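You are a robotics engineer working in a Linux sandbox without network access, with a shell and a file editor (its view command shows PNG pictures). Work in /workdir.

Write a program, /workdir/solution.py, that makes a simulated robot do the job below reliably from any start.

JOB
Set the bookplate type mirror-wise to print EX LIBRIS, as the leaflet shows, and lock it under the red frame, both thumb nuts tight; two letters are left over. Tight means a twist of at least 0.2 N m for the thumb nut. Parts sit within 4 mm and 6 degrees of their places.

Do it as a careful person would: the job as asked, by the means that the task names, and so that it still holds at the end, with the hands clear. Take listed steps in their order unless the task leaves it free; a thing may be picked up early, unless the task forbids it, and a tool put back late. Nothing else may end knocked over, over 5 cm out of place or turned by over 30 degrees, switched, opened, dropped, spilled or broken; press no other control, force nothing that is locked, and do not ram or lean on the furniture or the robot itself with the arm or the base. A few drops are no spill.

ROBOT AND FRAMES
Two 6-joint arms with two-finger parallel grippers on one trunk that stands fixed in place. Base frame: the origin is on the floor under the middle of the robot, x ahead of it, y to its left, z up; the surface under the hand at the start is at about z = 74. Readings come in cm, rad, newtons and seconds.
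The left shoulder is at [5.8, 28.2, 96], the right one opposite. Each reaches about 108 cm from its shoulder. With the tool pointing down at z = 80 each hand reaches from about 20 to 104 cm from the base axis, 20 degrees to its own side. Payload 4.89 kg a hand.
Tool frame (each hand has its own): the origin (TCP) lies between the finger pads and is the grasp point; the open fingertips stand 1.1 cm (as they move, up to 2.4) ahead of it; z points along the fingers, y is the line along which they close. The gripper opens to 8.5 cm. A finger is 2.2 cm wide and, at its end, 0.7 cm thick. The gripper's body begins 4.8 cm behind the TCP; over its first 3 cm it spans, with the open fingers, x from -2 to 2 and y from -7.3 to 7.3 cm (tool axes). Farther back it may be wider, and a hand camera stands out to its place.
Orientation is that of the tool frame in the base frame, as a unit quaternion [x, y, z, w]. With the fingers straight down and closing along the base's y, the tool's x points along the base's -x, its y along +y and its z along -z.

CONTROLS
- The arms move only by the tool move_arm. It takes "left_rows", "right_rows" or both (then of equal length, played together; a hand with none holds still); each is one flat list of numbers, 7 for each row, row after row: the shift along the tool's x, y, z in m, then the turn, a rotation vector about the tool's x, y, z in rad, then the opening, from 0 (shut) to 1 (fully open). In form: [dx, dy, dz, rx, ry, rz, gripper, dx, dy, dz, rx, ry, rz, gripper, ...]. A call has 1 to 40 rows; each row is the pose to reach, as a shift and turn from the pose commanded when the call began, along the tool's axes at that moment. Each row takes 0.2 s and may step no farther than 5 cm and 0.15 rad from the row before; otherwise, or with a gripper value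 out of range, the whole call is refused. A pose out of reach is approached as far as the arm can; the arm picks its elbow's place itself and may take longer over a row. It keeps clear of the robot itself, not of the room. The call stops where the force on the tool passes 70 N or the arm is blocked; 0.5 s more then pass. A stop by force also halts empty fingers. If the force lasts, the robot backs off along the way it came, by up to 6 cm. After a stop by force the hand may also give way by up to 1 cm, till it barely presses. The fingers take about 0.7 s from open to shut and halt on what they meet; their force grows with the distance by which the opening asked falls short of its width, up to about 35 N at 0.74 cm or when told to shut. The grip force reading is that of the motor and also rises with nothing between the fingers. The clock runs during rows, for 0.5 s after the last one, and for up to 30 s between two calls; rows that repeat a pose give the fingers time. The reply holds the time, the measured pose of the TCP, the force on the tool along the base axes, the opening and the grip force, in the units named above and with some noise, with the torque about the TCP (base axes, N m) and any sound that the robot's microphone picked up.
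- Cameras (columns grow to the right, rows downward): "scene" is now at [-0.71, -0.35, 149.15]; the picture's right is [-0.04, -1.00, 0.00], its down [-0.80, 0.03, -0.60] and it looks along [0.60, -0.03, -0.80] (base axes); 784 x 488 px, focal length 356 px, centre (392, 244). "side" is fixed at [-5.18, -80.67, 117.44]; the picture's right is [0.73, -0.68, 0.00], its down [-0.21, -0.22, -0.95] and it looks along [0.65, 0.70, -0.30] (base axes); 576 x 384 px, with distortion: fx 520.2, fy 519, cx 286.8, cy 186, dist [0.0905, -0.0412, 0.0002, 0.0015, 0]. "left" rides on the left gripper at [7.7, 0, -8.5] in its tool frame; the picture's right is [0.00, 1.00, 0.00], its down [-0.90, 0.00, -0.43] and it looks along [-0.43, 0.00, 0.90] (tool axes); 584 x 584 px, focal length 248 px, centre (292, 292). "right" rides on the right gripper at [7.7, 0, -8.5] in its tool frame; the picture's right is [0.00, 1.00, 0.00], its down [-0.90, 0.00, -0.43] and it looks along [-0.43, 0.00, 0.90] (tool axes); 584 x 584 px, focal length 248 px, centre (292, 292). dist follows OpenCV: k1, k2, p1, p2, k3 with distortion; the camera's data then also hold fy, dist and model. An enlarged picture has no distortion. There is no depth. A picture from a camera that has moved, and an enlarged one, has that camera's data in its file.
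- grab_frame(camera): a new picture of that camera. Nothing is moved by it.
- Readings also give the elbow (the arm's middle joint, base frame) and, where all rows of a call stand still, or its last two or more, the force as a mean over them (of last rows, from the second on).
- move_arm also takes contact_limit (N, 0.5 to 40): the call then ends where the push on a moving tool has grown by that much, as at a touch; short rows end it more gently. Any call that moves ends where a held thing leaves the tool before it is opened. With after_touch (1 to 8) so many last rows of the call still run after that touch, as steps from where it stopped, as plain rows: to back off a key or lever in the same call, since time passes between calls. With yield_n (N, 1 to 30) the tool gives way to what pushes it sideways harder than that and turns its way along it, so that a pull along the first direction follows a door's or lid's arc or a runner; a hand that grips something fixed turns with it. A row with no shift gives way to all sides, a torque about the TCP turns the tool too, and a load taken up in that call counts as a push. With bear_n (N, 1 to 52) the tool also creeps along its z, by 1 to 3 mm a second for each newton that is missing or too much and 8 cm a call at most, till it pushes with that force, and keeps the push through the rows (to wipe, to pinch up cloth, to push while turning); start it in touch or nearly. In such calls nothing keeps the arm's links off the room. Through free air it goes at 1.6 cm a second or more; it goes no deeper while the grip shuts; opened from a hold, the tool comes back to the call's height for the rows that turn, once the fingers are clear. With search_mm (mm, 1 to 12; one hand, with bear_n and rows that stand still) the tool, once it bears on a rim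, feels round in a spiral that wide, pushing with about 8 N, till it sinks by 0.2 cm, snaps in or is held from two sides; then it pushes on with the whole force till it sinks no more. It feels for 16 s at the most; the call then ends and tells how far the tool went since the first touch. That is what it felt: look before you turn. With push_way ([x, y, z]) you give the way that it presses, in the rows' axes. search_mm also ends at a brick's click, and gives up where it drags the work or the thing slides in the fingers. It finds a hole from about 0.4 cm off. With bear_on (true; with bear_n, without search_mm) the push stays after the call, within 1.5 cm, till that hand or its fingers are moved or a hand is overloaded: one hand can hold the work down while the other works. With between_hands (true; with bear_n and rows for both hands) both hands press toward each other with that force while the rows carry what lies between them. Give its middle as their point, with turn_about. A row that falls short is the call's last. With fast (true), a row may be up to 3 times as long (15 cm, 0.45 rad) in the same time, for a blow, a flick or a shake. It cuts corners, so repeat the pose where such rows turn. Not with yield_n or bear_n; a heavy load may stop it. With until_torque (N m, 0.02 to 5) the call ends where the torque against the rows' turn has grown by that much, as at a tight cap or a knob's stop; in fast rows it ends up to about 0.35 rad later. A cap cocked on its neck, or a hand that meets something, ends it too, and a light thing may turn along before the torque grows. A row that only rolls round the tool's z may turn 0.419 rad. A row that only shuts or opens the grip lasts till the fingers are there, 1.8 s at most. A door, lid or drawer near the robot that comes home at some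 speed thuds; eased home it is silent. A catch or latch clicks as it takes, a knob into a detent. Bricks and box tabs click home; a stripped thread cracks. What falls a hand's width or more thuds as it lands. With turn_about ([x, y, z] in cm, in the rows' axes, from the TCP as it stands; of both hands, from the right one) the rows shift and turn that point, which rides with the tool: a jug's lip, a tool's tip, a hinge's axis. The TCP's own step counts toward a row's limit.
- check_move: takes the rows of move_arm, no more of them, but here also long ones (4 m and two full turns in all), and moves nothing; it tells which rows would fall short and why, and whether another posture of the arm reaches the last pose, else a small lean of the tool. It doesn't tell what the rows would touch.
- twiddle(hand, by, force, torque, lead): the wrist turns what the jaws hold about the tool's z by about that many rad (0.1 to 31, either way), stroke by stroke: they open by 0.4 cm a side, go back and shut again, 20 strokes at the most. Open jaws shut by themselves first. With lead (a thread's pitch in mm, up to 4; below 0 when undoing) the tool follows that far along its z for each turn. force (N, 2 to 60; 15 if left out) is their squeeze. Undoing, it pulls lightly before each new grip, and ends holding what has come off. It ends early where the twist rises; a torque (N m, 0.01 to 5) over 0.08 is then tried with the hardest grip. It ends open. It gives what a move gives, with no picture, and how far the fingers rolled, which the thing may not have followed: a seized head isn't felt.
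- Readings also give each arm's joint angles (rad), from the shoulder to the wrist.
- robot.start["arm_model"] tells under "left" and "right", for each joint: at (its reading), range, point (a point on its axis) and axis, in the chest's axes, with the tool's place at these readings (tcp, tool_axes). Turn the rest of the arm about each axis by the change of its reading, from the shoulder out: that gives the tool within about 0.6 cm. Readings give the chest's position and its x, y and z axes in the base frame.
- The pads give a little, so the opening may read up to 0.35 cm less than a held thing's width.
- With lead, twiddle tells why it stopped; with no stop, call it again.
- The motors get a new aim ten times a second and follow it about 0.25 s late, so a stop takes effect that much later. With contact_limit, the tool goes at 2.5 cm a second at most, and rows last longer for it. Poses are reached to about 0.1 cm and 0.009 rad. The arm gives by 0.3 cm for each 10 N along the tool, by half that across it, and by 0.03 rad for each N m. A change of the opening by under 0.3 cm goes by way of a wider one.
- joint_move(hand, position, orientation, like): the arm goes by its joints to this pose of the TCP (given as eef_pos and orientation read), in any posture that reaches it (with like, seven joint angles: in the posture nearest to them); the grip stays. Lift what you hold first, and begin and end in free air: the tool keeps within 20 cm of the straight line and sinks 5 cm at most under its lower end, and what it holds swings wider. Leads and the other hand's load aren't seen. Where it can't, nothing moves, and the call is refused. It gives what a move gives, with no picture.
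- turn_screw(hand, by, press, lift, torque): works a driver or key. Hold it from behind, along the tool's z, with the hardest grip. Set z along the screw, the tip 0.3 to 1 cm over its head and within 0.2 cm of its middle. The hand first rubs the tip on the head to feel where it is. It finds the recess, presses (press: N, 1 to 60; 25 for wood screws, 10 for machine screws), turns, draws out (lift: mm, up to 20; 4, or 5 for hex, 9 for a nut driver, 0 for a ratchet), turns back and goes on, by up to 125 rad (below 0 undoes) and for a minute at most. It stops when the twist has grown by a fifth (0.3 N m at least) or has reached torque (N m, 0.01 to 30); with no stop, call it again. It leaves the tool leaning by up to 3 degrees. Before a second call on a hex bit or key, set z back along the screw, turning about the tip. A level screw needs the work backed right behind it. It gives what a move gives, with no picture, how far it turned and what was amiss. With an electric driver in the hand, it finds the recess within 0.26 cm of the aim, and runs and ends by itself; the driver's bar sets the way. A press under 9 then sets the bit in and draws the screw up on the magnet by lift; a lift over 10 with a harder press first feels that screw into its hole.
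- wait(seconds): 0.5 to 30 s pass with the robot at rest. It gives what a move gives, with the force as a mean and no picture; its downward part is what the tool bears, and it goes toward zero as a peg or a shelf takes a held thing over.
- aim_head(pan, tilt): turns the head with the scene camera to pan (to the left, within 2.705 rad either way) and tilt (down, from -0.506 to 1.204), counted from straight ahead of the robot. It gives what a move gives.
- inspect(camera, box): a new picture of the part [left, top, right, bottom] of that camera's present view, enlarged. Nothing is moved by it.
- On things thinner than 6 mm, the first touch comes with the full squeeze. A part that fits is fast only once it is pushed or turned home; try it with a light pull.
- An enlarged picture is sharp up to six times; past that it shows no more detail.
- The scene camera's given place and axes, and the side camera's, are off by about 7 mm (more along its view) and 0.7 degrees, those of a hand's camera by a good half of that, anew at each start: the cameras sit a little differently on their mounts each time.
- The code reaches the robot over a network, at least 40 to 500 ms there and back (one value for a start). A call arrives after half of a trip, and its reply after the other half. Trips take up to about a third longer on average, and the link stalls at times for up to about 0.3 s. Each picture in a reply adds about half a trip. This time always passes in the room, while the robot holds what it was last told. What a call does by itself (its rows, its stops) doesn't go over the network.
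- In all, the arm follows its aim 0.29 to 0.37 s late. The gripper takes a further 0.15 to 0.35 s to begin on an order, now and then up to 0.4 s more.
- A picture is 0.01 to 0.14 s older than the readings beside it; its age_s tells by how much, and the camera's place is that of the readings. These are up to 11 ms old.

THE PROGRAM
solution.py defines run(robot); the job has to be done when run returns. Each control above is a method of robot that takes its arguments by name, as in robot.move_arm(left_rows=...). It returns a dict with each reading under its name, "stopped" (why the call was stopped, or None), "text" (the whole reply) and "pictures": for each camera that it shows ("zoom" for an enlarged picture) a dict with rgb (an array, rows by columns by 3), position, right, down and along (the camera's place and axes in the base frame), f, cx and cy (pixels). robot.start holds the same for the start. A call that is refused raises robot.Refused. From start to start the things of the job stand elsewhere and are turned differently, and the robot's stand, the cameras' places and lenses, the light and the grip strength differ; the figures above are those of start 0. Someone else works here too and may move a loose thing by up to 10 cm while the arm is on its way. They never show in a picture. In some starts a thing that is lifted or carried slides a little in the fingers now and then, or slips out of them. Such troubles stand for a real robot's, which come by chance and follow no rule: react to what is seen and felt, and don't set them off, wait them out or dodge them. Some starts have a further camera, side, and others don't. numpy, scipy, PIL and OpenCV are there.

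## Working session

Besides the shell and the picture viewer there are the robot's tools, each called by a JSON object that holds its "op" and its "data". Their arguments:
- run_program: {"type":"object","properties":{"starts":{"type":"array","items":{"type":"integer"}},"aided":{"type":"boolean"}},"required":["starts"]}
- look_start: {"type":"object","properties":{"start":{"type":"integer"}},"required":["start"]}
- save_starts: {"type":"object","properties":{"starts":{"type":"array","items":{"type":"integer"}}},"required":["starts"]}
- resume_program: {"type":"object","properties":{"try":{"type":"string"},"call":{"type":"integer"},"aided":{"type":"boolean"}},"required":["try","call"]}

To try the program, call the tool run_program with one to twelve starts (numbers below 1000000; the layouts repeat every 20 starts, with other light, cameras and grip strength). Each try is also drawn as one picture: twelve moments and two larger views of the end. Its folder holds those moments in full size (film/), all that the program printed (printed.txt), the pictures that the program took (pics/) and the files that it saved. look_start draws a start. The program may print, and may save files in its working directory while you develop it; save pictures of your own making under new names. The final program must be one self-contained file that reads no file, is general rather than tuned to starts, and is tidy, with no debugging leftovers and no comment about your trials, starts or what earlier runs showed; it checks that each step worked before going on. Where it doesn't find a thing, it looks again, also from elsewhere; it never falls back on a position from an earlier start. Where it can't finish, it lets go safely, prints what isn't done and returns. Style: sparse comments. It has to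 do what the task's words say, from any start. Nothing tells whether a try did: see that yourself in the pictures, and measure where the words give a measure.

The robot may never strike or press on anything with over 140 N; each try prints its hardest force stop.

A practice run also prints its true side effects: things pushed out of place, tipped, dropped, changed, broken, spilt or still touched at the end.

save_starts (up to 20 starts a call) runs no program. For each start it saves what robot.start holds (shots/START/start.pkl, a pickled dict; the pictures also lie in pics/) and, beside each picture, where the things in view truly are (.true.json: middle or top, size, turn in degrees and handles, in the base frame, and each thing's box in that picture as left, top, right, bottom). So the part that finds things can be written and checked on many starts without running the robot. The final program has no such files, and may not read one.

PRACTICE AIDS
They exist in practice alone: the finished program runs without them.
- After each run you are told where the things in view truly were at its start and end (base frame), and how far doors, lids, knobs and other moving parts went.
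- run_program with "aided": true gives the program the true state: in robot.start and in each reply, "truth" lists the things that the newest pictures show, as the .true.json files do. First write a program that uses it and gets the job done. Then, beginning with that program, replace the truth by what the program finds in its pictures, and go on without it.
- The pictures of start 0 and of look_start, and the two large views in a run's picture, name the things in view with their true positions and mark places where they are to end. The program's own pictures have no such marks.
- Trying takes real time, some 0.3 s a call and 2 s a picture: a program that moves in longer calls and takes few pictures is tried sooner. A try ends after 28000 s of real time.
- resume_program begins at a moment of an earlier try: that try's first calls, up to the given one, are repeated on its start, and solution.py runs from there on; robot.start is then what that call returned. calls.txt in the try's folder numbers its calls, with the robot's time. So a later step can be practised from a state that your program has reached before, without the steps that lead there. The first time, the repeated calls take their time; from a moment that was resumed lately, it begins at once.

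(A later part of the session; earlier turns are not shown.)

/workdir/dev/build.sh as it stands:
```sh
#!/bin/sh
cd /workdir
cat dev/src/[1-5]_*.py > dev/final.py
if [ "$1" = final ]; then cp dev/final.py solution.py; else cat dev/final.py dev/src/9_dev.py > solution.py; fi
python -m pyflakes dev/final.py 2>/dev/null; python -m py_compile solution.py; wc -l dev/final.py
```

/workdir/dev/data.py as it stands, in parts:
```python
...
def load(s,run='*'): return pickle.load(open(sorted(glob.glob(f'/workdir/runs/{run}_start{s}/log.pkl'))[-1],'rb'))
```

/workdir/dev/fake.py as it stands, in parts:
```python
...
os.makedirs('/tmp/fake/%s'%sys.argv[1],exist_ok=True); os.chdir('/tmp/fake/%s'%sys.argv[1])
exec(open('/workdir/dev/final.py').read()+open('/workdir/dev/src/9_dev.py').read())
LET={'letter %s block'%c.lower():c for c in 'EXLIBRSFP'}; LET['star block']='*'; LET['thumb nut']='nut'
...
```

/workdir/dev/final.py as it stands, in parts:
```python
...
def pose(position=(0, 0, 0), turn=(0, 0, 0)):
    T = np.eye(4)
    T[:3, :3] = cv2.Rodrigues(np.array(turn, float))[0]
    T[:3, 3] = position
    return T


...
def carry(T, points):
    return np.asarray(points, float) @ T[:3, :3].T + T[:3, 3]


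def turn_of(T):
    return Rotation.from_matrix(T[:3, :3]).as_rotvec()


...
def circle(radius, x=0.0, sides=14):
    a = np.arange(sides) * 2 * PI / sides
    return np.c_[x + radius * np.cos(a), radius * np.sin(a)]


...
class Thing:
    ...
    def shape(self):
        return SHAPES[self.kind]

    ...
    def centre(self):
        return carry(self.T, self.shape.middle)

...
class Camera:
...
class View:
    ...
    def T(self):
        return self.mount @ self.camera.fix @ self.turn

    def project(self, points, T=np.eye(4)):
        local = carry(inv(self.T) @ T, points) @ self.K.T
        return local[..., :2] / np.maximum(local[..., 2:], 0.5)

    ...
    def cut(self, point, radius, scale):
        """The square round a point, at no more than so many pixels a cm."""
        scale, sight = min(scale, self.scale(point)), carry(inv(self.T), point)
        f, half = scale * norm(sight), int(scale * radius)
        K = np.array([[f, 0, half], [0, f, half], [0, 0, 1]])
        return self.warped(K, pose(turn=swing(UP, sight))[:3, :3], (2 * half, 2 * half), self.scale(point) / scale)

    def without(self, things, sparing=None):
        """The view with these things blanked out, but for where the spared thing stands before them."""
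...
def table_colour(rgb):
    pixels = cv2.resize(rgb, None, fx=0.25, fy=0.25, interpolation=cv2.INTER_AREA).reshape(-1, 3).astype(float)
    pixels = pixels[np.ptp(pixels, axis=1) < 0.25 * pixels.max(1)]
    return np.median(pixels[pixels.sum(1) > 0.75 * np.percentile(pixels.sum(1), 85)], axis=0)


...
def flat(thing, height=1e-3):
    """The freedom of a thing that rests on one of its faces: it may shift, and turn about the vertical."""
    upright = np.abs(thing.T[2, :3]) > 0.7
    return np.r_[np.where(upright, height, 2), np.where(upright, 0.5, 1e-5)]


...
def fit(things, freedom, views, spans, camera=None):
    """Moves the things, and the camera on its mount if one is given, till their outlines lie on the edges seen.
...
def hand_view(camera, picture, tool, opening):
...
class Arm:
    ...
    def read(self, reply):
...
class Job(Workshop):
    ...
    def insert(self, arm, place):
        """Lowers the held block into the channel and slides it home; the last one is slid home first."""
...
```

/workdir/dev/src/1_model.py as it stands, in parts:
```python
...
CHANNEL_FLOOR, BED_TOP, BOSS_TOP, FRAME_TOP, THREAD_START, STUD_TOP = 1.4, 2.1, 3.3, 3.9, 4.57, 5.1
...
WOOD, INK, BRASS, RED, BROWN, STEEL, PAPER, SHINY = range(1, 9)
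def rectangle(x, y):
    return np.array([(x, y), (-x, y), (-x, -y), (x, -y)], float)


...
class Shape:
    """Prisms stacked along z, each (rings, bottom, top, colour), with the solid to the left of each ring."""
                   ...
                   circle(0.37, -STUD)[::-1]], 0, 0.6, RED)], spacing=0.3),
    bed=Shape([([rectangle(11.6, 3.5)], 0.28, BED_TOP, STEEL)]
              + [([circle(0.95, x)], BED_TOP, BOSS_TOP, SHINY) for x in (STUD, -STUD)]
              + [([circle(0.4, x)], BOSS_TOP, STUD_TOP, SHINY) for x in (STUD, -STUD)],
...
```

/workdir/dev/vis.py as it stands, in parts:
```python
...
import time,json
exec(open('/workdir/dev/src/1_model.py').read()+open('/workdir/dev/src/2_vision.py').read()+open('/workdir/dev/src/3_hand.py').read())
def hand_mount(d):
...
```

```bash
cd /workdir; sed -n '/^ 377   > pick/,/^1000/p' runs/008_start40/dev.txt | grep -vE "check_bed|align|feel(14|4|8) " | cut -c1-180 | sed -n '1,12p;38,90p'; python - <<'E'
import pickle
s,R=pickle.load(open('/workdir/runs/008_start44/rec.pkl','rb'))
for n,k,r in R[:30]:
    if r['pictures']:
        print(n,k,{c:{a:b for a,b in p.items() if a!='rgb'} for c,p in r['pictures'].items()}, list(r.keys())); print(r['truth'][:2]); break
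E
```

```text
 377   > pick #162 l L@[52.91 -9.82 76.84] tilt0 yaw1.9 q0.94  
 384    exam2 #164 0.88 L@[52.92 -9.82 76.72] tilt0 yaw1.6 q0.88 | true l bloc err[ 0.02 -0.02 -0.08] tilt0 yaw2.0
 390    feel6 short -0.03 [ 0.03 -0.05 -0.03] F [0.6, -0.1, -0.9] 
 397    > put_aside #170 l
 401     hold #172 [ 0.05 -0.03 -0.02] [-0.06 -2.8  -0.01] w 2.63 q0.88 | true l bloc err[-0.13 -0.02 -0.14] tilt1 yaw-23.0
 406     feel3 short 0.08 [ 0.06 -0.11  0.1 ] F [0.1, 0.6, -0.4] 
 409  > set_block #176
 412   exam1 #178 0.88 L@[43.08  4.85 75.43] tilt0 yaw-23.4 q0.88 | true l bloc err[-0.02 -0.05  0.03] tilt0 yaw-23.0
 412   > pick #178 l L@[43.08  4.85 75.43] tilt0 yaw-23.4 q0.88  
 417    exam2 #180 0.89 L@[43.1   4.83 75.25] tilt0 yaw-23.1 q0.89 | true l bloc err[ 0.   -0.07 -0.15] tilt0 yaw-23.0
 422    feel6 short 0.05 [ 0.08 -0.04  0.05] F [0.0, 0.3, 0.6] 
 432   hold #188 [-0.01 -0.03  0.04] [ 0.01 -0.37 -0.01] w 2.61 q0.91 | true l bloc err[-0.12  0.02 -0.19] tilt0 yaw1.0
 625   exam1 #283 0.97 I@[52.39 23.59 74.29] tilt95 yaw-48.7 q0.97 | true i bloc err[-0.01 -0.11 -0.31] tilt90 yaw146.0
 625   > pick #283 l I@[52.39 23.59 74.29] tilt95 yaw-48.7 q0.97  
 631    exam2 #285 0.90 B@[52.41 23.58 73.92] tilt96 yaw152.2 q0.90 | true i bloc err[ 0.01 -0.12 -0.68] tilt90 yaw146.0
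 640    feel6 short -0.03 [ 0.12  0.04 -0.03] F [-0.4, -0.8, -0.7] 
 648    > put_aside #293 l
 652     hold #295 [ 0.01 -0.06  0.11] [ 0.15  1.17 -0.03] w 2.6 q0.67 | true i bloc err[-0.1   0.06 -0.69] tilt84 yaw130.0
 657     feel3 short 0.06 [ 0.07 -0.06  0.05] F [0.0, -0.4, 0.8] 
 660  > set_block #299
 663   exam1 #301 0.92 I@[43.79  6.74 74.57] tilt90 yaw-33.7 q0.92 | true i bloc err[-0.11 -0.06 -0.03] tilt90 yaw134.0
 663   > pick #301 l I@[43.79  6.74 74.57] tilt90 yaw-33.7 q0.92  
 671    exam2 #304 0.73 I@[43.8   6.73 74.45] tilt90 yaw-31.6 q0.73 | true i bloc err[-0.1  -0.07 -0.15] tilt90 yaw134.0
 682    feel6 short -0.05 [-0.21 -0.03 -0.04] F [0.2, -0.2, 0.8] 
 689    > put_aside #311 l
 689     hold #312 [ 0.14  0.06 -0.01] [ 0.01 -0.23 -0.18] w 2.61 q0.89 | true i bloc err[-0.14  0.05 -0.23] tilt90 yaw134.0
 694     feel3 short 0.01 [-0.03  0.01  0.01] F [-0.3, 0.5, 1.7] 
 697  > set_block #316
 700   exam1 #318 0.97 I@[43.06  7.42 74.22] tilt94 yaw-82.0 q0.97 | true i bloc err[-0.04 -0.08 -0.38] tilt90 yaw135.0
 700   > pick #318 l I@[43.06  7.42 74.22] tilt94 yaw-82.0 q0.97  
 706    exam2 #320 0.94 I@[43.04  7.4  74.19] tilt94 yaw-52.3 q0.94 | true i bloc err[-0.06 -0.1  -0.41] tilt90 yaw135.0
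 712    feel6 short -0.01 [-0.05  0.01 -0.01] F [0.3, 0.8, 0.2] 
 719    > put_aside #326 l
 719     hold #327 [ 0.09 -0.06  0.03] [  6.74   0.04 179.71] w 2.59 q0.90 | true i bloc err[-0.12 -0.   -0.23] tilt90 yaw-70.0
 724     feel3 short 0.01 [ 0.01 -0.04  0.01] F [0.4, 0.2, 1.1] 
 727  > set_block #331
 730   exam1 #333 0.96 I@[43.08  7.39 74.23] tilt94 yaw-82.2 q0.96 | true i bloc err[-0.02 -0.01 -0.37] tilt90 yaw135.0
 730   > pick #333 l I@[43.08  7.39 74.23] tilt94 yaw-82.2 q0.96  
 736    exam2 #335 0.94 I@[43.07  7.39 74.19] tilt93 yaw-71.0 q0.94 | true i bloc err[-0.03 -0.01 -0.41] tilt90 yaw135.0
 741    feel6 short 0.09 [0.05 0.03 0.09] F [0.1, -0.5, -0.1] 
 749    > put_aside #341 l
 749     hold #342 [ 0.05 -0.04  0.06] [  5.15   0.24 179.4 ] w 2.62 q0.92 | true i bloc err[-0.06  0.05 -0.25] tilt90 yaw-168.0
 754     feel3 short -0.00 [0.03 0.06 0.  ] F [0.2, -0.2, 0.0] stop
 757  > set_block #346
 760   exam1 #348 0.96 I@[43.1   7.47 74.21] tilt93 yaw-91.6 q0.96 | true i bloc err[-0.   -0.03 -0.39] tilt90 yaw135.0
 760   > pick #348 l I@[43.1   7.47 74.21] tilt93 yaw-91.6 q0.96  
 767    exam2 #351 0.94 I@[43.07  7.45 74.17] tilt94 yaw-47.7 q0.94 | true i bloc err[-0.03 -0.05 -0.43] tilt90 yaw135.0
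 775    feel6 short 0.05 [-0.06 -0.05  0.05] F [-0.1, 0.3, -0.8] 
 783    > put_aside #358 l
 783     hold #359 [ 0.05 -0.03  0.06] [  6.2  -0.6 179.6] w 2.62 q0.93 | true i bloc err[-0.08 -0.03 -0.25] tilt90 yaw139.0
 787     feel3 short 0.04 [ 0.07 -0.04  0.04] F [0.5, -0.3, -0.9] 
 790  > set_block #363
 794   exam1 #365 0.96 I@[43.12  7.36 74.24] tilt94 yaw-85.0 q0.96 | true i bloc err[ 0.02 -0.04 -0.36] tilt90 yaw135.0
 794   > pick #365 l I@[43.12  7.36 74.24] tilt94 yaw-85.0 q0.96  
 799    exam2 #367 0.94 I@[43.1   7.35 74.2 ] tilt93 yaw-67.9 q0.94 | true i bloc err[ 0.   -0.05 -0.4 ] tilt90 yaw135.0
 805    feel6 short 0.11 [-0.16  0.02  0.12] F [0.0, -0.4, -0.5] 
 812    > put_aside #373 l
 812     hold #374 [ 0.11 -0.03  0.2 ] [  5.29  -0.05 179.37] w 2.6 q0.93 | true i bloc err[-0.11  0.   -0.19] tilt90 yaw-69.0
 817     feel3 short 0.07 [-0.04 -0.02  0.06] F [-0.2, 0.0, 2.4] 
 820  > set_block #378
 823   exam1 #380 0.96 I@[43.06  7.39 74.23] tilt94 yaw-76.5 q0.96 | true i bloc err[-0.04 -0.11 -0.37] tilt90 yaw135.0
 823   > pick #380 l I@[43.06  7.39 74.23] tilt94 yaw-76.5 q0.96  
 829    exam2 #382 0.94 I@[43.04  7.38 74.2 ] tilt94 yaw-50.3 q0.94 | true i bloc err[-0.06 -0.12 -0.4 ] tilt90 yaw135.0
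 835    feel6 short 0.18 [ 0.02 -0.04  0.18] F [0.1, -0.2, -0.3] 
 841    > put_aside #387 l
grab_frame {'camera': 'scene'} {'scene': {'position': array([-6.4000e-01, -2.0000e-02,  1.4924e+02]), 'right': array([-0.0019, -1.    ,  0.    ]), 'down': array([-0.7928,  0.0015, -0.6095]), 'along': array([ 0.6095, -0.0011, -0.7928]), 'f': 389.4, 'cx': 392.0, 'cy': 244.0, 'age_s': 0.029}} ['stopped', 'text', 'taken', 'truth', 'pictures']
[{'name': 'type bed', 'centre': [62.4, -9.0, 76.6], 'size': [23.2, 7.0, 5.1], 'yaw': -102.0, 'tilt': 0, 'foot_top_z': [74.0, 79.1]}, {'name': 'letter e block', 'centre': [70.7, 19.8, 75.4], 'size': [1.7, 2.6, 2.9], 'yaw': -42.0, 'tilt': 0, 'foot_top_z': [74.0, 76.9]}]
```

```bash
cd /workdir; grep -B3 -A2 TROUBLE runs/008_start47/dev.txt | cut -c1-250 | head -60; grep -B6 -m2 TROUBLE /tmp/fake/1/dev.txt /tmp/fake/12/dev.txt /tmp/fake/18/dev.txt /tmp/fake/5/dev.txt| cut -c1-250
```

```text
 432    feel6 short 0.02 [ 0.02 -0.11  0.02] F [0.0, -0.2, 0.4] 
 436    align [ 0.01  0.03 -0.08] 0.17
 442   STOP move_arm stopped in row 18 (left hand): the held thing left the tool; the commanded pose is now the measured one
 442  TROUBLE a part slipped out of the fingers
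 442   > survey #221
 450  found bed(73,-9,0|0.88) frame(78,-31,0|0.94) board(76,26,0|0.73) rest(74,-31,0|0.69) P(79,31,0|0.77) F(72,29,0|0.84) I(76,36,0|0.83) S(78,1,0|0.79) nut(68,-40,0|0.82) nut(63,4,0|0.81) R(63,0,90|0.86) front 37.5 back 104.3
--
 712   align [0.02 0.02 0.01] 0.11
 716   feel8 short 0.33 [-0.11 -0.01  0.33] F [-0.5, -0.3, 2.5] 
 722   check_bed #359 bed[0.04 0.   0.  ][ 0.    0.   -0.03]|0.67 E-0.06+0.02+0|0.19
 722  TROUBLE letter 1 of the line is not in its place
 722   > survey #359
 729  found bed(73,-9,0|0.67) frame(73,-9,0|0.90) board(76,26,0|0.73) rest(74,-31,0|0.69) P(79,31,0|0.77) F(72,29,0|0.84) nut(68,-40,0|0.82) nut(64,4,0|0.81) E(77,-10,89|0.48) front 37.5 back 104.3
 729  > clear_bed #368
 753   exam1 #371 0.47 I@[76.78 -9.57 78.32] tilt90 yaw22.9 q0.47 | true star b err[ 0.48 -0.47  1.52] tilt0 yaw16.0
 764   exam2 #373 0.45 E@[74.75 -9.35 76.54] tilt88 yaw-74.5 q0.61 | true l bloc err[-0.05  0.25 -0.26] tilt0 yaw16.0
 764  TROUBLE a part is not where it was
 764   > survey #373
 777  found bed(28,-3,0|0.00) frame(73,-9,0|0.90) board(76,26,0|0.73) rest(74,-31,0|0.69) P(79,31,0|0.77) F(72,29,0|0.84) nut(68,-40,0|0.82) nut(64,4,0|0.81) P(75,-9,23|0.47) front 37.5 back 104.3
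--
 777   > search #382 the block E
 829  > set_block #397
 853   exam1 #402 0.28 L@[78.05 -8.28 78.82] tilt18 yaw-76.2 q0.28 | true x bloc err[-0.05  0.42  2.02] tilt0 yaw16.0
 853  TROUBLE a part is not where it was
 853   > survey #402
 866  found bed(28,-3,0|0.00) frame(73,-9,0|0.90) board(76,26,0|0.73) rest(74,-31,0|0.69) P(79,31,0|0.77) F(72,29,0|0.84) nut(68,-40,0|0.82) nut(64,4,0|0.81) L(75,-9,89|0.46) front 37.5 back 104.3
 866  > set_block #411
 866   > search #411 the block E
 885  TROUBLE the left arm did not get to its place
 885   > survey #412
 890  found bed(28,-3,0|0.00) frame(73,-9,0|0.90) board(76,26,0|0.73) rest(74,-31,0|0.69) P(79,31,0|0.77) F(72,29,0|0.84) nut(68,-40,0|0.82) nut(64,4,0|0.81) E(75,-9,89|0.46) front 37.5 back 104.3
 890  > set_block #420
 914   exam1 #423 0.50 *@[74.89 -8.98 79.1 ] tilt18 yaw100.5 q0.50 | true l bloc err[0.09 0.62 2.3 ] tilt0 yaw16.0
 924   exam2 #425 0.10 *@[75.14 -9.18 78.49] tilt21 yaw105.6 q0.10 | true l bloc err[0.34 0.42 1.69] tilt0 yaw16.0
 924  TROUBLE a part is not where it was
 924   > survey #425
 935  found bed(28,-3,0|0.00) frame(73,-9,0|0.90) board(76,26,0|0.73) rest(74,-31,0|0.69) P(79,31,0|0.77) F(72,29,0|0.84) nut(68,-40,0|0.82) nut(64,4,0|0.81) front 37.5 back 104.3
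--
1029  > set_block #462
1049   exam1 #467 0.52 *@[74.95 -8.94 79.08] tilt19 yaw102.5 q0.52 | true l bloc err[0.15 0.66 2.28] tilt0 yaw16.0
1057   exam2 #469 0.09 *@[75.18 -9.08 78.48] tilt21 yaw103.8 q0.09 | true l bloc err[0.38 0.52 1.68] tilt0 yaw16.0
1057  TROUBLE a part is not where it was
1057   > survey #469
1068  found bed(28,-3,0|0.00) frame(73,-9,0|0.90) board(76,26,0|0.73) rest(74,-31,0|0.69) P(79,31,0|0.77) F(72,29,0|0.84) nut(68,-40,0|0.82) nut(64,4,0|0.81) front 37.5 back 104.3
--
1110  > set_block #491
1130   exam1 #496 0.52 *@[74.91 -8.92 79.06] tilt20 yaw100.8 q0.52 | true l bloc err[0.11 0.68 2.26] tilt0 yaw16.0
1137   exam2 #498 0.10 *@[75.15 -9.14 78.42] tilt24 yaw104.9 q0.10 | true l bloc err[0.35 0.46 1.62] tilt0 yaw16.0
1137  TROUBLE a part is not where it was
1137   > survey #498
1148  found bed(28,-3,0|0.00) frame(73,-9,0|0.90) board(76,26,0|0.73) rest(74,-31,0|0.69) P(79,31,0|0.77) F(72,29,0|0.84) nut(68,-40,0|0.82) nut(64,4,0|0.81) front 37.5 back 104.3
--
1188  > set_block #521
1207   exam1 #526 0.52 *@[74.93 -8.94 79.23] tilt21 yaw102.7 q0.52 | true l bloc err[0.13 0.66 2.43] tilt0 yaw16.0
1215   exam2 #528 0.11 *@[75.23 -9.14 78.41] tilt23 yaw105.6 q0.11 | true l bloc err[0.43 0.46 1.61] tilt0 yaw16.0
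1215  TROUBLE a part is not where it was
1215   > survey #528
1225  found bed(28,-3,0|0.00) frame(73,-9,0|0.90) board(76,26,0|0.73) rest(74,-31,0|0.69) P(79,31,0|0.77) F(72,29,0|0.84) nut(68,-40,0|0.82) nut(64,4,0|0.81) P(75,-9,24|0.48) front 37.5 back 104.3
--
1264   > search #550 the block E
/tmp/fake/1/dev.txt- 461   feel5 short -0.00 [ 0.  0. -0.] F [0, 0, 0] 
/tmp/fake/1/dev.txt- 464   feel14 short 0.00 [0. 0. 0.] F [0, 0, 0] 
/tmp/fake/1/dev.txt- 467   check_bed #259 bed[-0.01 -0.    0.  ][0.   0.   0.01]|0.99 E+0.09+0.01+0|0.92 X+0.07-0.00+0|0.94 *+0.03-0.01+0|0.95 L+0.11+0.01+0|0.97 I+0.08-0.00-1|0.93 B+0.05+0.01+0|0.89 R-0.01-0.00+1|0.89 I+0.03-0.00+0|0.91 S-0.02+0.01+
/tmp/fake/1/dev.txt- 467  > lay_frame #259
/tmp/fake/1/dev.txt- 504   cal right [-0.01 -0.16  0.25] [-0.16  0.04  0.16] bed@[72.4  -2.3  76.41] tilt0 yaw116.9 q0.00 
/tmp/fake/1/dev.txt- 508   exam1 #277 -0.23 frame@[ 72.46 -32.63  77.65] tilt3 yaw90.8 q-0.23 
/tmp/fake/1/dev.txt: 508  TROUBLE a part is not where it was
/tmp/fake/1/dev.txt- 508   > survey #277
/tmp/fake/1/dev.txt- 514  found bed(72,-2,0|0.00) frame(72,-32,0|0.82) board(71,27,0|0.87) rest(73,-33,0|0.89) P(74,31,0|0.95) F(67,29,0|0.95) nut(61,-25,0|0.98) nut(51,-25,0|0.98) front 25.0 back 99.5
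/tmp/fake/1/dev.txt- 514  > lay_frame #285
/tmp/fake/1/dev.txt- 519   exam1 #287 -0.23 frame@[ 72.46 -32.63  77.65] tilt3 yaw90.8 q-0.23 
/tmp/fake/1/dev.txt: 519  TROUBLE a part is not where it was
--
/tmp/fake/12/dev.txt- 494   check_bed #265 bed[-0.01 -0.02  0.  ][ 0.   -0.   -0.26]|0.97 B-0.09+0.01+1|0.90 R-0.03-0.01+0|0.93 I-0.10-0.01+0|0.92 S-0.12-0.01+0|0.92
/tmp/fake/12/dev.txt- 496   feel6 short 0.00 [ 0. -0.  0.] F [0, 0, 0] 
/tmp/fake/12/dev.txt- 496   align [ 0. -0.  0.] 0.00
/tmp/fake/12/dev.txt- 500   feel8 short 0.00 [ 0. -0.  0.] F [0, 0, 0] 
/tmp/fake/12/dev.txt- 504   check_bed #271 bed[0.02 0.01 0.  ][ 0.   -0.    0.27]|0.98 E+0.09+0.01-0|0.65 X+0.03-0.01+0|0.72 *-0.01+0.01-0|0.68 L+0.05-0.00-0|0.77 I-0.03+0.01-1|0.74 B-0.08+0.01+1|0.77 R-0.02+0.01-0|0.77 I-0.08+0.00-0|0.86 S-0.11-0.00
/tmp/fake/12/dev.txt- 504   check_frame #271 frame[ 0.07 -0.03  3.44][ 3.51  0.74 -0.29]|0.99
/tmp/fake/12/dev.txt: 504  TROUBLE the frame does not sit on its bosses
/tmp/fake/12/dev.txt- 504   > survey #271
/tmp/fake/12/dev.txt- 511  found bed(58,-1,0|0.98) board(71,22,0|0.87) rest(70,-35,0|0.87) P(74,26,0|0.95) F(67,24,0|0.95) nut(84,-39,0|0.98) nut(54,-20,0|0.97) front 25.0 back 98.3
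/tmp/fake/12/dev.txt- 511  > lay_frame #280
/tmp/fake/12/dev.txt- 511   > search #280 the frame
/tmp/fake/12/dev.txt- 553  > lay_frame #299
/tmp/fake/12/dev.txt- 557   exam1 #301 -0.29 frame@[55.16  0.49 73.54] tilt2 yaw93.5 q-0.29 
/tmp/fake/12/dev.txt: 557  TROUBLE a part is not where it was
--
/tmp/fake/18/dev.txt- 506   feel8 short -0.00 [0. 0. 0.] F [0, 0, 0] 
/tmp/fake/18/dev.txt- 507   > tighten_nut #283
/tmp/fake/18/dev.txt- 508    align [ 0. -0.  0.] 0.00
/tmp/fake/18/dev.txt- 668    twiddle torque None [array([63.74,  7.06, 81.38])] 0 
/tmp/fake/18/dev.txt- 671    check_bed #287 bed[ 0.06 -0.    0.  ][-0. -0.  0.]|0.98 E-0.07-0.01-0|0.63 X+0.01-0.00-0|0.80 *-0.14-0.01-0|0.83 L-0.09-0.01+0|0.86 I-0.09-0.00-0|0.88 B-0.09-0.01+0|0.84 R-0.03+0.01-0|0.87
/tmp/fake/18/dev.txt- 671    check_frame #287 frame[-0.2  -0.03  3.59][ 0.33 -0.11  0.01]|0.99
/tmp/fake/18/dev.txt: 671  TROUBLE the frame does not sit on its bosses
--
/tmp/fake/5/dev.txt-  96   feel14 short 0.00 [-0. -0.  0.] F [0, 0, 0] 
/tmp/fake/5/dev.txt- 100   feel4 short 0.00 [ 0. -0.  0.] F [0, 0, 0] 
/tmp/fake/5/dev.txt- 104   check_bed #58 bed[0.   0.01 0.  ][ 0.    0.   -0.07]|0.99 E-0.04-0.01-1|0.91 X-0.01+0.00+0|0.88
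/tmp/fake/5/dev.txt- 104  > set_block #58
/tmp/fake/5/dev.txt- 107   exam1 #60 0.92 E@[70.65 15.4  74.95] tilt90 yaw26.7 q0.92 
/tmp/fake/5/dev.txt- 107   > pick #60 l E@[70.65 15.4  74.95] tilt90 yaw26.7 q0.92  
/tmp/fake/5/dev.txt: 107  TROUBLE a way to grip a part was not found
/tmp/fake/5/dev.txt- 107   > survey #60
/tmp/fake/5/dev.txt- 112  found bed(57,-3,0|0.99) frame(64,-36,0|0.92) board(61,21,0|0.88) rest(62,-37,0|0.87) P(64,26,0|0.95) B(61,44,0|0.95) S(65,-14,0|0.95) L(74,31,0|0.95) R(48,35,0|0.94) F(57,24,0|0.94) I(54,4,89|0.95) E(70,15,89|0.92) I(47,7,0|
/tmp/fake/5/dev.txt- 112  > set_block #68
/tmp/fake/5/dev.txt- 118   exam1 #70 0.92 E@[70.73 15.36 74.7 ] tilt91 yaw27.3 q0.92 
/tmp/fake/5/dev.txt- 118   > pick #70 l E@[70.73 15.36 74.7 ] tilt91 yaw27.3 q0.92  
/tmp/fake/5/dev.txt: 118  TROUBLE a way to grip a part was not found
```

```bash
mkdir -p /workdir/my; cd /workdir; cat > dev/rec.py <<'E'
import pickle, sys, importlib.util, numpy as np, cv2
from scipy.spatial.transform import Rotation
spec=importlib.util.spec_from_file_location("S","/workdir/dev/final.py"); S=importlib.util.module_from_spec(spec); spec.loader.exec_module(S)
np.set_printoptions(suppress=True,precision=2,linewidth=200)
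inv,norm=np.linalg.inv,np.linalg.norm
def load(run):
    start,R=pickle.load(open(f'/workdir/runs/{run}/rec.pkl','rb'))
    out=[];last=start
    for i,(n,k,r) in enumerate(R):
        if 'left_eef_pos' in r: last=r
        for c,p in r['pictures'].items():
            cam=k['camera']
            e=dict(n=i+1,call=n,cam=cam,pic=p,truth=r.get('truth'),t=last.get('t'))
            if cam in('left','right'):
                e['T']=S.pose(last[cam+'_eef_pos'],Rotation.from_quat(last[cam+'_orientation']).as_rotvec()); e['w']=last[cam+'_grip_width']
            out.append(e)
    return start,R,out
def pic(e): return {**e['pic'],'rgb':cv2.imdecode(e['pic']['rgb'],1)}
def view(e,camera):
    p=pic(e)
    if camera.white is None: camera.white=S.table_colour(p['rgb'])
    return S.hand_view(camera,p,e['T'],e['w'])
def kind_of(x):
    n=x['name']
    if 'letter' in n: return n.split()[1].upper()
    return {'star block':'*','thumb nut':'nut','type bed':'bed','locking frame':'frame','type board':'board','frame rest':'rest'}.get(n)
def thing_of(x):
    k=kind_of(x)
    if k is None or k in('board','rest'): return None
    if x['tilt']>3: return None
    z={'bed':74}.get(k,x['foot_top_z'][0])
    return S.Thing(k,S.pose((*x['centre'][:2],z),(0,0,np.radians(x['yaw']))))
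def overlay(v,things,zoom=1):
    img=cv2.resize(np.clip(v.light*170,0,255).astype(np.uint8),None,fx=zoom,fy=zoom,interpolation=cv2.INTER_CUBIC)
    img[cv2.resize(v.seen,None,fx=zoom,fy=zoom)<0.5]//=2
    for t in things:
        sh=t.shape; sight=S.carry(inv(t.T),v.T[:3,3])-sh.points
        keep=(sight*sh.face_a).sum(1)*(sight*sh.face_b).sum(1)<0
        for u in (v.project(sh.points[keep],t.T)+0.5)*zoom-0.5:
            cv2.circle(img,tuple(np.int32(np.round(u*16))),8,(0,255,255),-1,cv2.LINE_AA,4)
    return img
def save(name,imgs,cols=None):
    h=max(i.shape[0] for i in imgs);w=max(i.shape[1] for i in imgs)
    imgs=[np.pad(i,((0,h-i.shape[0]),(0,w-i.shape[1]),(0,0))) for i in imgs]
    cols=cols or len(imgs)
    while len(imgs)%cols: imgs.append(np.zeros_like(imgs[0]))
    cv2.imwrite('/workdir/my/'+name,np.vstack([np.hstack(imgs[i:i+cols]) for i in range(0,len(imgs),cols)])[...,::-1])
E
cat > /tmp/c1.py <<'E'
import sys; sys.path.insert(0,'/workdir/dev')
from rec import *
for run in ['008_start44','008_start42','008_start40','008_start47']:
    start,R,P=load(run)
    for arm in('left','right'):
        E=[e for e in P if e['cam']==arm]
        if len(E)<6: continue
        cam=S.Camera(); V=[view(e,cam) for e in E[:6]]
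        tr={}
        for e in E[:6]:
            for x in e['truth']: tr[(x['name'],tuple(x['centre']))]=x
        th=[t for t in map(thing_of,tr.values()) if t]
        bed=[t for t in th if t.kind=='bed'][0]; parts=[t for t in th if t is not bed]
        W=[v.without(parts) for v in V]
        S.fit([bed],[S.flat(bed)],W,(3,2)); S.fit([bed],[S.flat(bed)],W,(1.8,1.4,1,.6,.3,.15,.1),cam)
        a=cam.fix.copy()
        print(run,arm,'bed',a[:3,3],S.turn_of(a)*57.3)
        # free bed height
        b2=S.Thing('bed',bed.T); S.fit([b2],[S.flat(b2,2)],W,(.3,.15,.1,.1,.1),cam); print('   free z',cam.fix[:3,3],S.turn_of(cam.fix)*57.3,b2.T[2,3]); cam.fix=a.copy()
        if arm=='left':
            # blocks from zoom pairs
            Z=[e for e in E[6:] if e['call']=='inspect' and e['w']>3.2]
            groups={}
            for e in Z:
                v=view(e,cam); c=[t for t in map(thing_of,e['truth']) if t and len(t.kind)==1 and t.bottom<75]
                if not c: continue
                t=min(c,key=lambda t:norm(v.project(t.centre)-np.array(v.seen.shape[::-1])/2))
                if norm(v.project(t.centre)-np.array(v.seen.shape[::-1])/2)>200: continue
                groups.setdefault((t.kind,tuple(t.centre.round(1))),(t,[]))[1].append(v.cut(t.centre,4,30))
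            dz=[]
            for t,vs in groups.values():
                if len(vs)<2: continue
                t2=S.Thing(t.kind,t.T); S.fit([t2],[S.flat(t2,1)],vs[:2],(.6,.3,.15,.1)); dz.append((t2.T-t.T)[:3,3])
            print('   block err',np.median(dz,0),len(dz))
        if run=='008_start44' and arm=='left':
            save('cal.png',[overlay(v.cut(bed.centre,13,24),[bed],2)[:800,:800] for v in W[:6]],3)
E
export OMP_NUM_THREADS=1 OPENBLAS_NUM_THREADS=1; python /tmp/c1.py
```

```text
008_start44 left bed [ 0.3  -0.18 -0.1 ] [ 0.01 -0.04 -0.07]
   free z [ 0.3  -0.19 -0.09] [ 0.01 -0.04 -0.07] 73.98515885420585
   block err [ 0.02 -0.04  0.01] 10
008_start44 right bed [-0.75  0.16  0.85] [-0.34  0.16 -0.51]
   free z [-0.76  0.18  0.82] [-0.32  0.17 -0.51] 74.03066113759344
008_start42 left bed [-0.11  0.32 -0.48] [-0.04 -0.39 -0.68]
   free z [-0.11  0.29 -0.45] [-0.06 -0.4  -0.68] 73.96693547774034
   block err [0.01 0.01 0.04] 9
008_start42 right bed [-0.01  0.13 -0.59] [ 0.39  0.08 -0.52]
   free z [-0.02  0.15 -0.62] [ 0.41  0.09 -0.53] 74.03207986676144
008_start40 left bed [-0.35 -0.1  -0.17] [-0.25  0.51 -0.62]
   free z [-0.36 -0.13 -0.12] [-0.28  0.51 -0.62] 73.94616741466733
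   block err [-0.01 -0.06  0.02] 8
008_start47 left bed [ 0.08 -0.58  0.05] [-0.14  0.06  0.16]
   free z [ 0.09 -0.62  0.1 ] [-0.18  0.06  0.13] 73.93261275997892
   block err [-0.02 -0.01  0.03] 11
008_start47 right bed [-0.34  0.48 -0.26] [ 0.21 -0.2  -0.16]
   free z [-0.34  0.49 -0.27] [ 0.22 -0.2  -0.16] 74.01609970971286
```

```bash
cd /workdir; python - <<'E'
import re
p='dev/src/1_model.py'; s=open(p).read()
s=s.replace('''    bed=Shape([([rectangle(11.6, 3.5)], 0.28, BED_TOP, STEEL)]
''','''    bed=Shape([([rectangle(11.6, 3.5)], 0.28, BED_TOP, STEEL), ([rectangle(9, 1)], 0, 0.28, SHINY)]
''')
open(p,'w').write(s)
E
dev/build.sh; cat >> dev/rec.py <<'E'
def calibrated(P,arm):
    E=[e for e in P if e['cam']==arm][:6]
    cam=S.Camera(); V=[view(e,cam) for e in E]
    tr={(x['name'],tuple(x['centre'])):x for e in E for x in e['truth']}
    th=[t for t in map(thing_of,tr.values()) if t]
    bed=[t for t in th if t.kind=='bed'][0]; W=[v.without([t for t in th if t is not bed]) for v in V]
    S.fit([bed],[S.flat(bed)],W,(3,2)); S.fit([bed],[S.flat(bed)],W,(1.8,1.4,1,.6,.3,.15,.1),cam)
    return cam,bed
def at(P,n): return [e for e in P if e['n']==n][0]
E
cat > /tmp/c2.py <<'E'
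import sys; sys.path.insert(0,'/workdir/dev')
from rec import *
imgs=[]
for run,n in [('008_start44',325),('008_start42',331),('008_start47',359)]:
    start,R,P=load(run); cam,bed=calibrated(P,'right'); e=at(P,n); v=view(e,cam)
    fr=S.Thing('frame',bed.T@S.pose((0,0,3.3)))
    imgs.append(pic(e)['rgb'])
    w=v.without([fr]); ev=np.clip(v.evidence[S.STEEL],-1,1)
    imgs.append(np.dstack([np.uint8(127+127*ev)]*2+[np.uint8(255*w.seen)]))
save('a.png',imgs[::2]+imgs[1::2],3)
E
python /tmp/c2.py
```

```text
1475 dev/final.py
```

View /workdir/my/a.png

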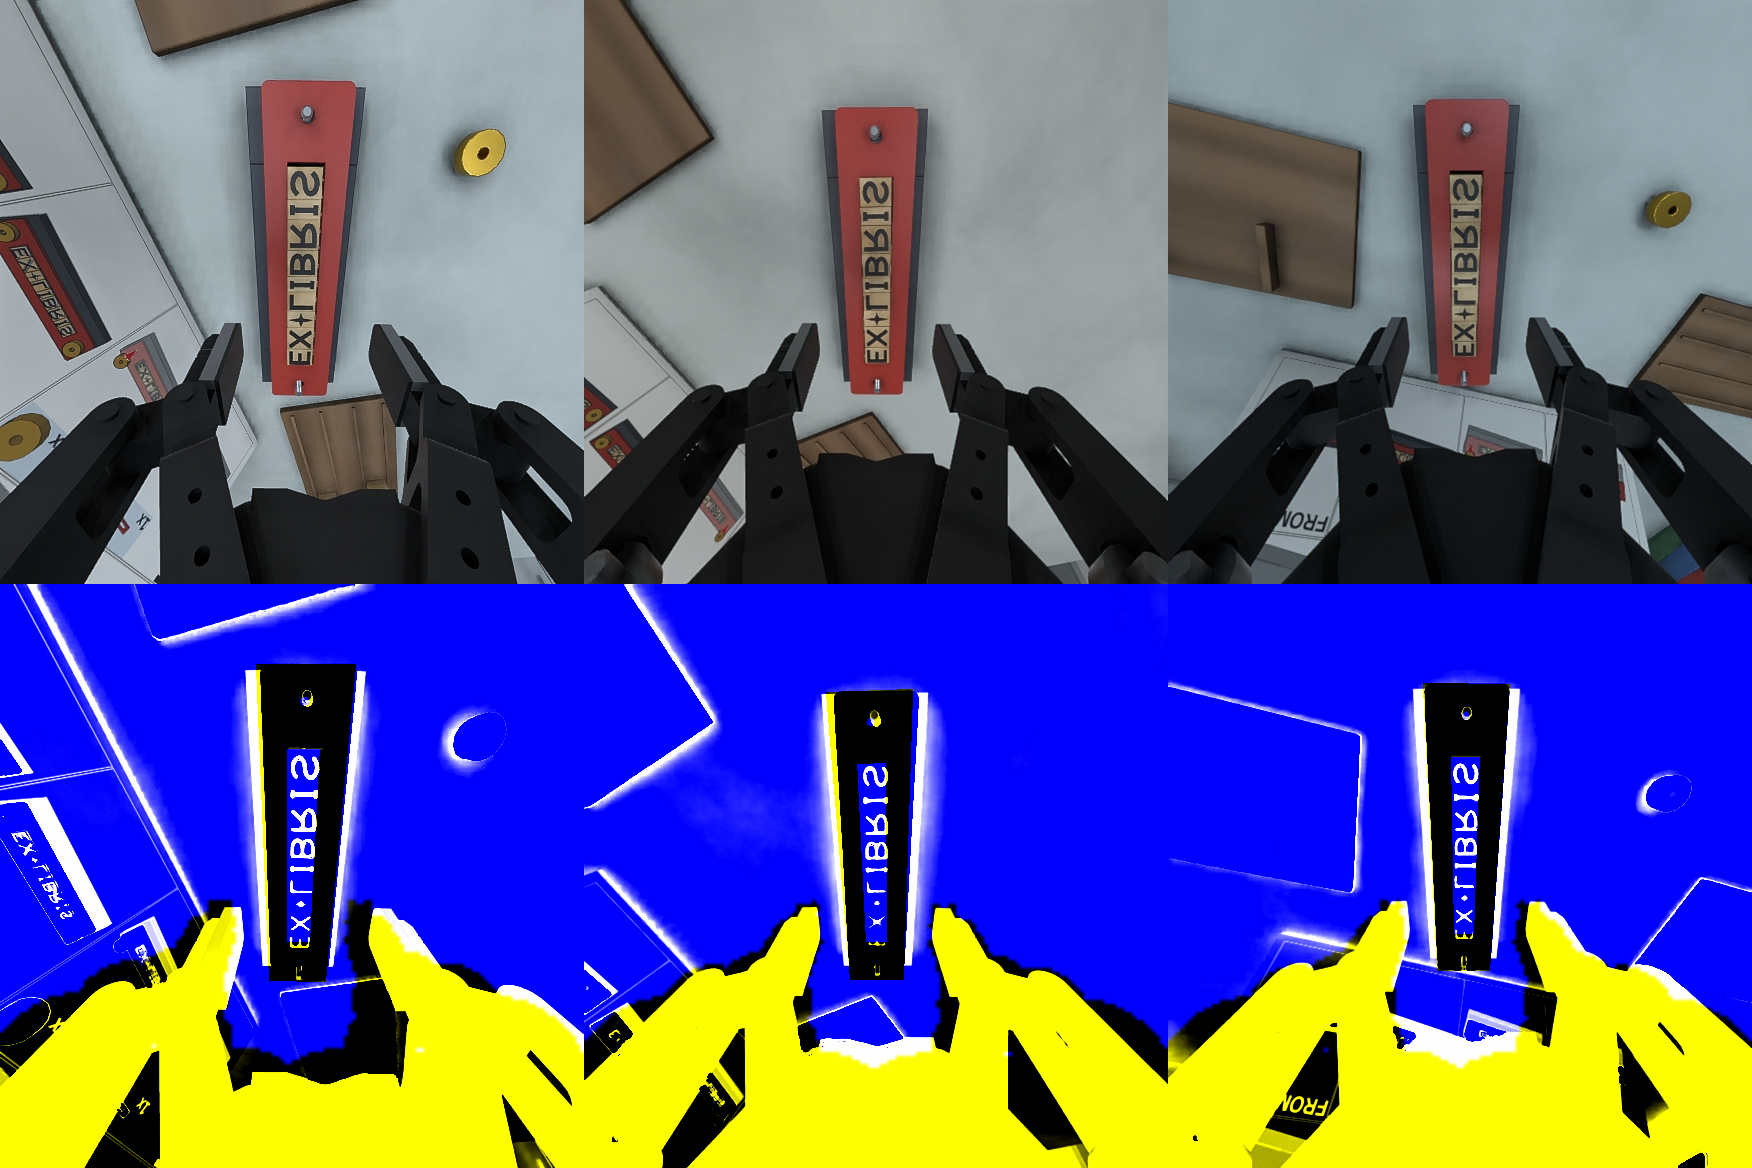

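```bash
cd /workdir; ls my | head -50; cat > /tmp/c3.py <<'E'
import sys; sys.path.insert(0,'/workdir/dev')
from rec import *
start,R,P=load('008_start44')
E=[e for e in P if e['cam']=='scene'][:7]
save('a.png',[pic(E[5])['rgb']])
print([pic(e)['rgb'].shape for e in E])
E
python /tmp/c3.py
```

```text
a.png
be.png
cal.png
fr.png
obl.png
s.png
scenes0.png
scenes12.png
scenes16.png
scenes4.png
scenes8.png
t.png
tops.png
z.png
z24.png
z32.png
[(488, 784, 3), (488, 784, 3), (488, 784, 3), (488, 784, 3), (488, 784, 3), (488, 784, 3), (488, 784, 3)]
```

```bash
cd /workdir; ls runs; ls runs/002_start0/pics | head -30; grep -n -i "inspect" runs/00[12]_start0/calls.txt | head
```

```text
002_start0
003_start0
004_start0
005_start0
006_start0
007_start24
007_start25
007_start27
007_start32
007_start37
007_start38
008_start40
008_start42
008_start44
008_start47
000_left.json
000_left.png
000_right.json
000_right.png
000_scene.json
000_scene.png
000_side.json
000_side.png
001_zoom.json
001_zoom.png
002_zoom.json
002_zoom.png
003_zoom.json
003_zoom.png
004_zoom.json
004_zoom.png
005_zoom.json
005_zoom.png
006_zoom.json
006_zoom.png
007_zoom.json
007_zoom.png
008_zoom.json
008_zoom.png
1:1 0.1 s inspect
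2:2 0.2 s inspect
3:3 0.3 s inspect
4:4 0.4 s inspect
5:5 0.5 s inspect
6:6 0.6 s inspect
7:7 0.7 s inspect
8:8 0.8 s inspect
```

View /workdir/runs/002_start0/pics/001_zoom.png

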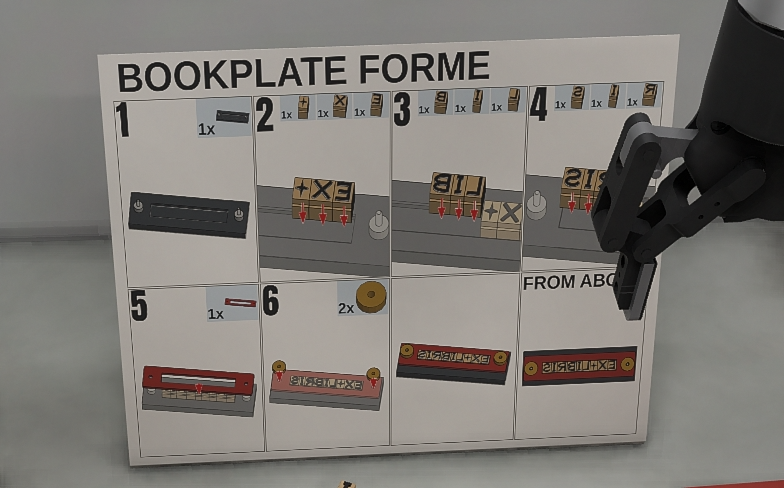

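```bash
cd /workdir; ls shots | tr '\n' ' '; python - <<'E'
import json,glob
for s in range(20):
    f=glob.glob(f'/workdir/shots/{s}/pics/*scene*.true.json')
    if not f: continue
    d=json.load(open(f[0])); d=d if isinstance(d,list) else d.get('things',d)
    print(s,[(x['centre'][:2],x['yaw']) for x in d if x['name']=='type bed'],end=' ')
E
sed -n 1,60p dev/fake.py
```

```text
0 1 10 11 12 13 14 15 16 17 18 19 2 3 4 5 6 7 8 9 0 [([51.5, -9.8], -178.0)] 1 [([72.4, -2.3], -63.0)] 2 [([53.4, -14.4], -116.0)] 3 [([53.9, -5.1], -90.0)] 4 [([62.4, -9.0], -102.0)] 5 [([57.0, -3.1], -16.0)] 6 [([59.6, -8.6], 153.0)] 7 [([73.4, -10.0], -164.0)] 8 [([52.7, 10.4], 178.0)] 9 [([59.5, -12.0], -126.0)] 10 [([61.9, -15.6], -102.0)] 11 [([59.1, 8.1], -103.0)] 12 [([58.3, -1.3], 94.0)] 13 [([60.9, 0.2], 84.0)] 14 [([57.5, -3.0], -90.0)] 15 [([53.9, -11.5], -3.0)] 16 [([49.2, -5.4], 136.0)] 17 [([51.2, -0.7], -9.0)] 18 [([54.5, 3.5], 21.0)] 19 [([65.9, 2.8], 33.0)] import sys,os,json,glob,pickle,time
os.makedirs('/tmp/fake/%s'%sys.argv[1],exist_ok=True); os.chdir('/tmp/fake/%s'%sys.argv[1])
exec(open('/workdir/dev/final.py').read()+open('/workdir/dev/src/9_dev.py').read())
LET={'letter %s block'%c.lower():c for c in 'EXLIBRSFP'}; LET['star block']='*'; LET['thumb nut']='nut'
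COL=np.array([(160,160,160),(150,122,88),(35,35,37),(200,160,50),(150,40,36),(95,68,50),(60,62,70),(200,200,200),(170,170,170)],np.uint8)
class Fake:
    class Refused(Exception): pass
    def __init__(s,seed):
        lay=seed%20; rng=s.rng=np.random.default_rng(seed); S=pickle.load(open(f'/workdir/shots/{lay}/start.pkl','rb')); T={}
        for f in sorted(glob.glob(f'/workdir/shots/{lay}/pics/*.true.json')):
            j=json.load(open(f))
            for t in (j if isinstance(j,list) else j['things']): T[(t['name'],tuple(np.round(t['centre'],0)))]=t
        s.scene=S['pictures']['scene']; c=Camera(); table_map(c,[s.scene],3); lf=find_leaflet(view_of(c,s.scene)); s.th=[lf]; s.small=[]
        for t in T.values():
            p=np.array(t['centre']); R=spin(np.radians(t['yaw']))
            if t['name'] in LET:
                if t['tilt']>60 or rng.random()<float(os.environ.get('LIE',0)) and p[2]<75.6 and LET[t['name']] not in 'FP':
                    R=spin(rng.uniform(0,7))@([ON_SIDE,inv(ON_SIDE),ON_END,inv(ON_END),DOWN][rng.integers(5)])
                    s.small.append(resting(LET[t['name']],R,p,TABLE))
                else: s.small.append(resting(LET[t['name']],R,p,round((t['foot_top_z'][0]-74)/.8)*.8+74))
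            elif t['name']=='type bed': s.bed=Thing('bed',shifted(R,[*p[:2],74]))
            elif t['name']=='type board': s.th.append(Thing('board',shifted(R,[*p[:2],74])))
            elif t['name']=='locking frame':
                if R[0,1]<0: R=R@spin(PI)
                s.frame=Thing('frame',shifted(R,[*p[:2],76])); s.th.append(Thing('rest',s.frame.T@pose((0,-3,-2))))
        s.th.append(s.bed); s.small.append(s.frame)
        have=''.join(t.kind for t in s.small if len(t.kind)==1)
        for l in WIDTH:
            if have.count(l)<(2 if l=='I' else 1): s.small.append(resting(l,spin(1),np.array([44,30+rng.uniform(0,9)]),TABLE))
        if sum(t.kind=='nut' for t in s.small)<2: s.small.append(resting('nut',spin(1),np.array([44,-25]),TABLE))
        s.T={h:pose(S[h+'_eef_pos'],(0,PI,0)) for h in('left','right')}; s.w={h:8.5 for h in s.T}; s.held={h:None for h in s.T}; s.t=0; s.start=s.reply()
    def reply(s,**k):
        r=dict(stopped=None,t=s.t,text='',pictures={}); r['right_joint angles']=[0]
        for h in s.T: r.update({h+'_eef_pos':s.T[h][:3,3].copy(),h+'_orientation':Rotation.from_matrix(s.T[h][:3,:3]).as_quat(),h+'_grip_width':s.w[h],h+'_force':[0,0,0]})
        r.update(k); return r
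    def move_arm(s,left_rows=None,right_rows=None,**k):
        h='left' if left_rows else 'right'; rows=np.reshape(left_rows or right_rows,(-1,7)); prev=np.zeros(7); s.t+=.2*len(rows)+.8
        for r in rows:
            if norm(r[:3]-prev[:3])>.05 or norm(r[3:6]-prev[3:6])>.15: raise s.Refused('step %s'%(r-prev))
            prev=r
        s.T[h]=s.T[h]@pose(r[:3]*100,r[3:6]); g=r[6]*8.5
        if s.held[h]:
            t,H=s.held[h]; t.T=s.T[h]@H
            if g>s.w[h]:
                s.held[h]=None; s.w[h]=g; q=carry(inv(s.bed.T),t.centre)
                if len(t.kind)==1 and abs(q[0])<8 and abs(q[1])<1: t.T=shifted(t.T,-.3*_ST['job'].bed.T[:3,0])
                elif t.kind=='frame': t.T[2,3]=77.3
                elif t.bottom<75: t.T=resting(t.kind,t.T,t.centre,74).T
        elif g==0:
            tip=carry(s.T[h],(0,0,1.8)); t=min(s.small,key=lambda t:norm(t.centre-tip))
            s.w[h]=0
            if norm(t.centre-tip)<2.5: s.held[h]=(t,inv(s.T[h])@t.T); s.w[h]=np.ptp(carry(s.held[h][1],t.shape.corners)[:,1])
        else: s.w[h]=g
        return s.reply()
    def twiddle(s,hand,**k):
        t=min(s.small,key=lambda t:norm(t.centre-carry(s.T[hand],(0,0,2)))); t.T[2,3]=77.9; s.t+=160
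        room=Room([s.th[0]],200); a=Arm(s,hand)
        if not all(room.distances(b[:,:3]).__gt__(b[:,3]-.8).all() for b in (a.balls(s.T[hand]@spin(x),3.9) for x in np.arange(0,6.3,.3))): print('TWIDDLE NEAR LEAFLET')
        return s.reply(stopped='torque')
    def grab_frame(s,camera): return s.shot(camera,None)
```

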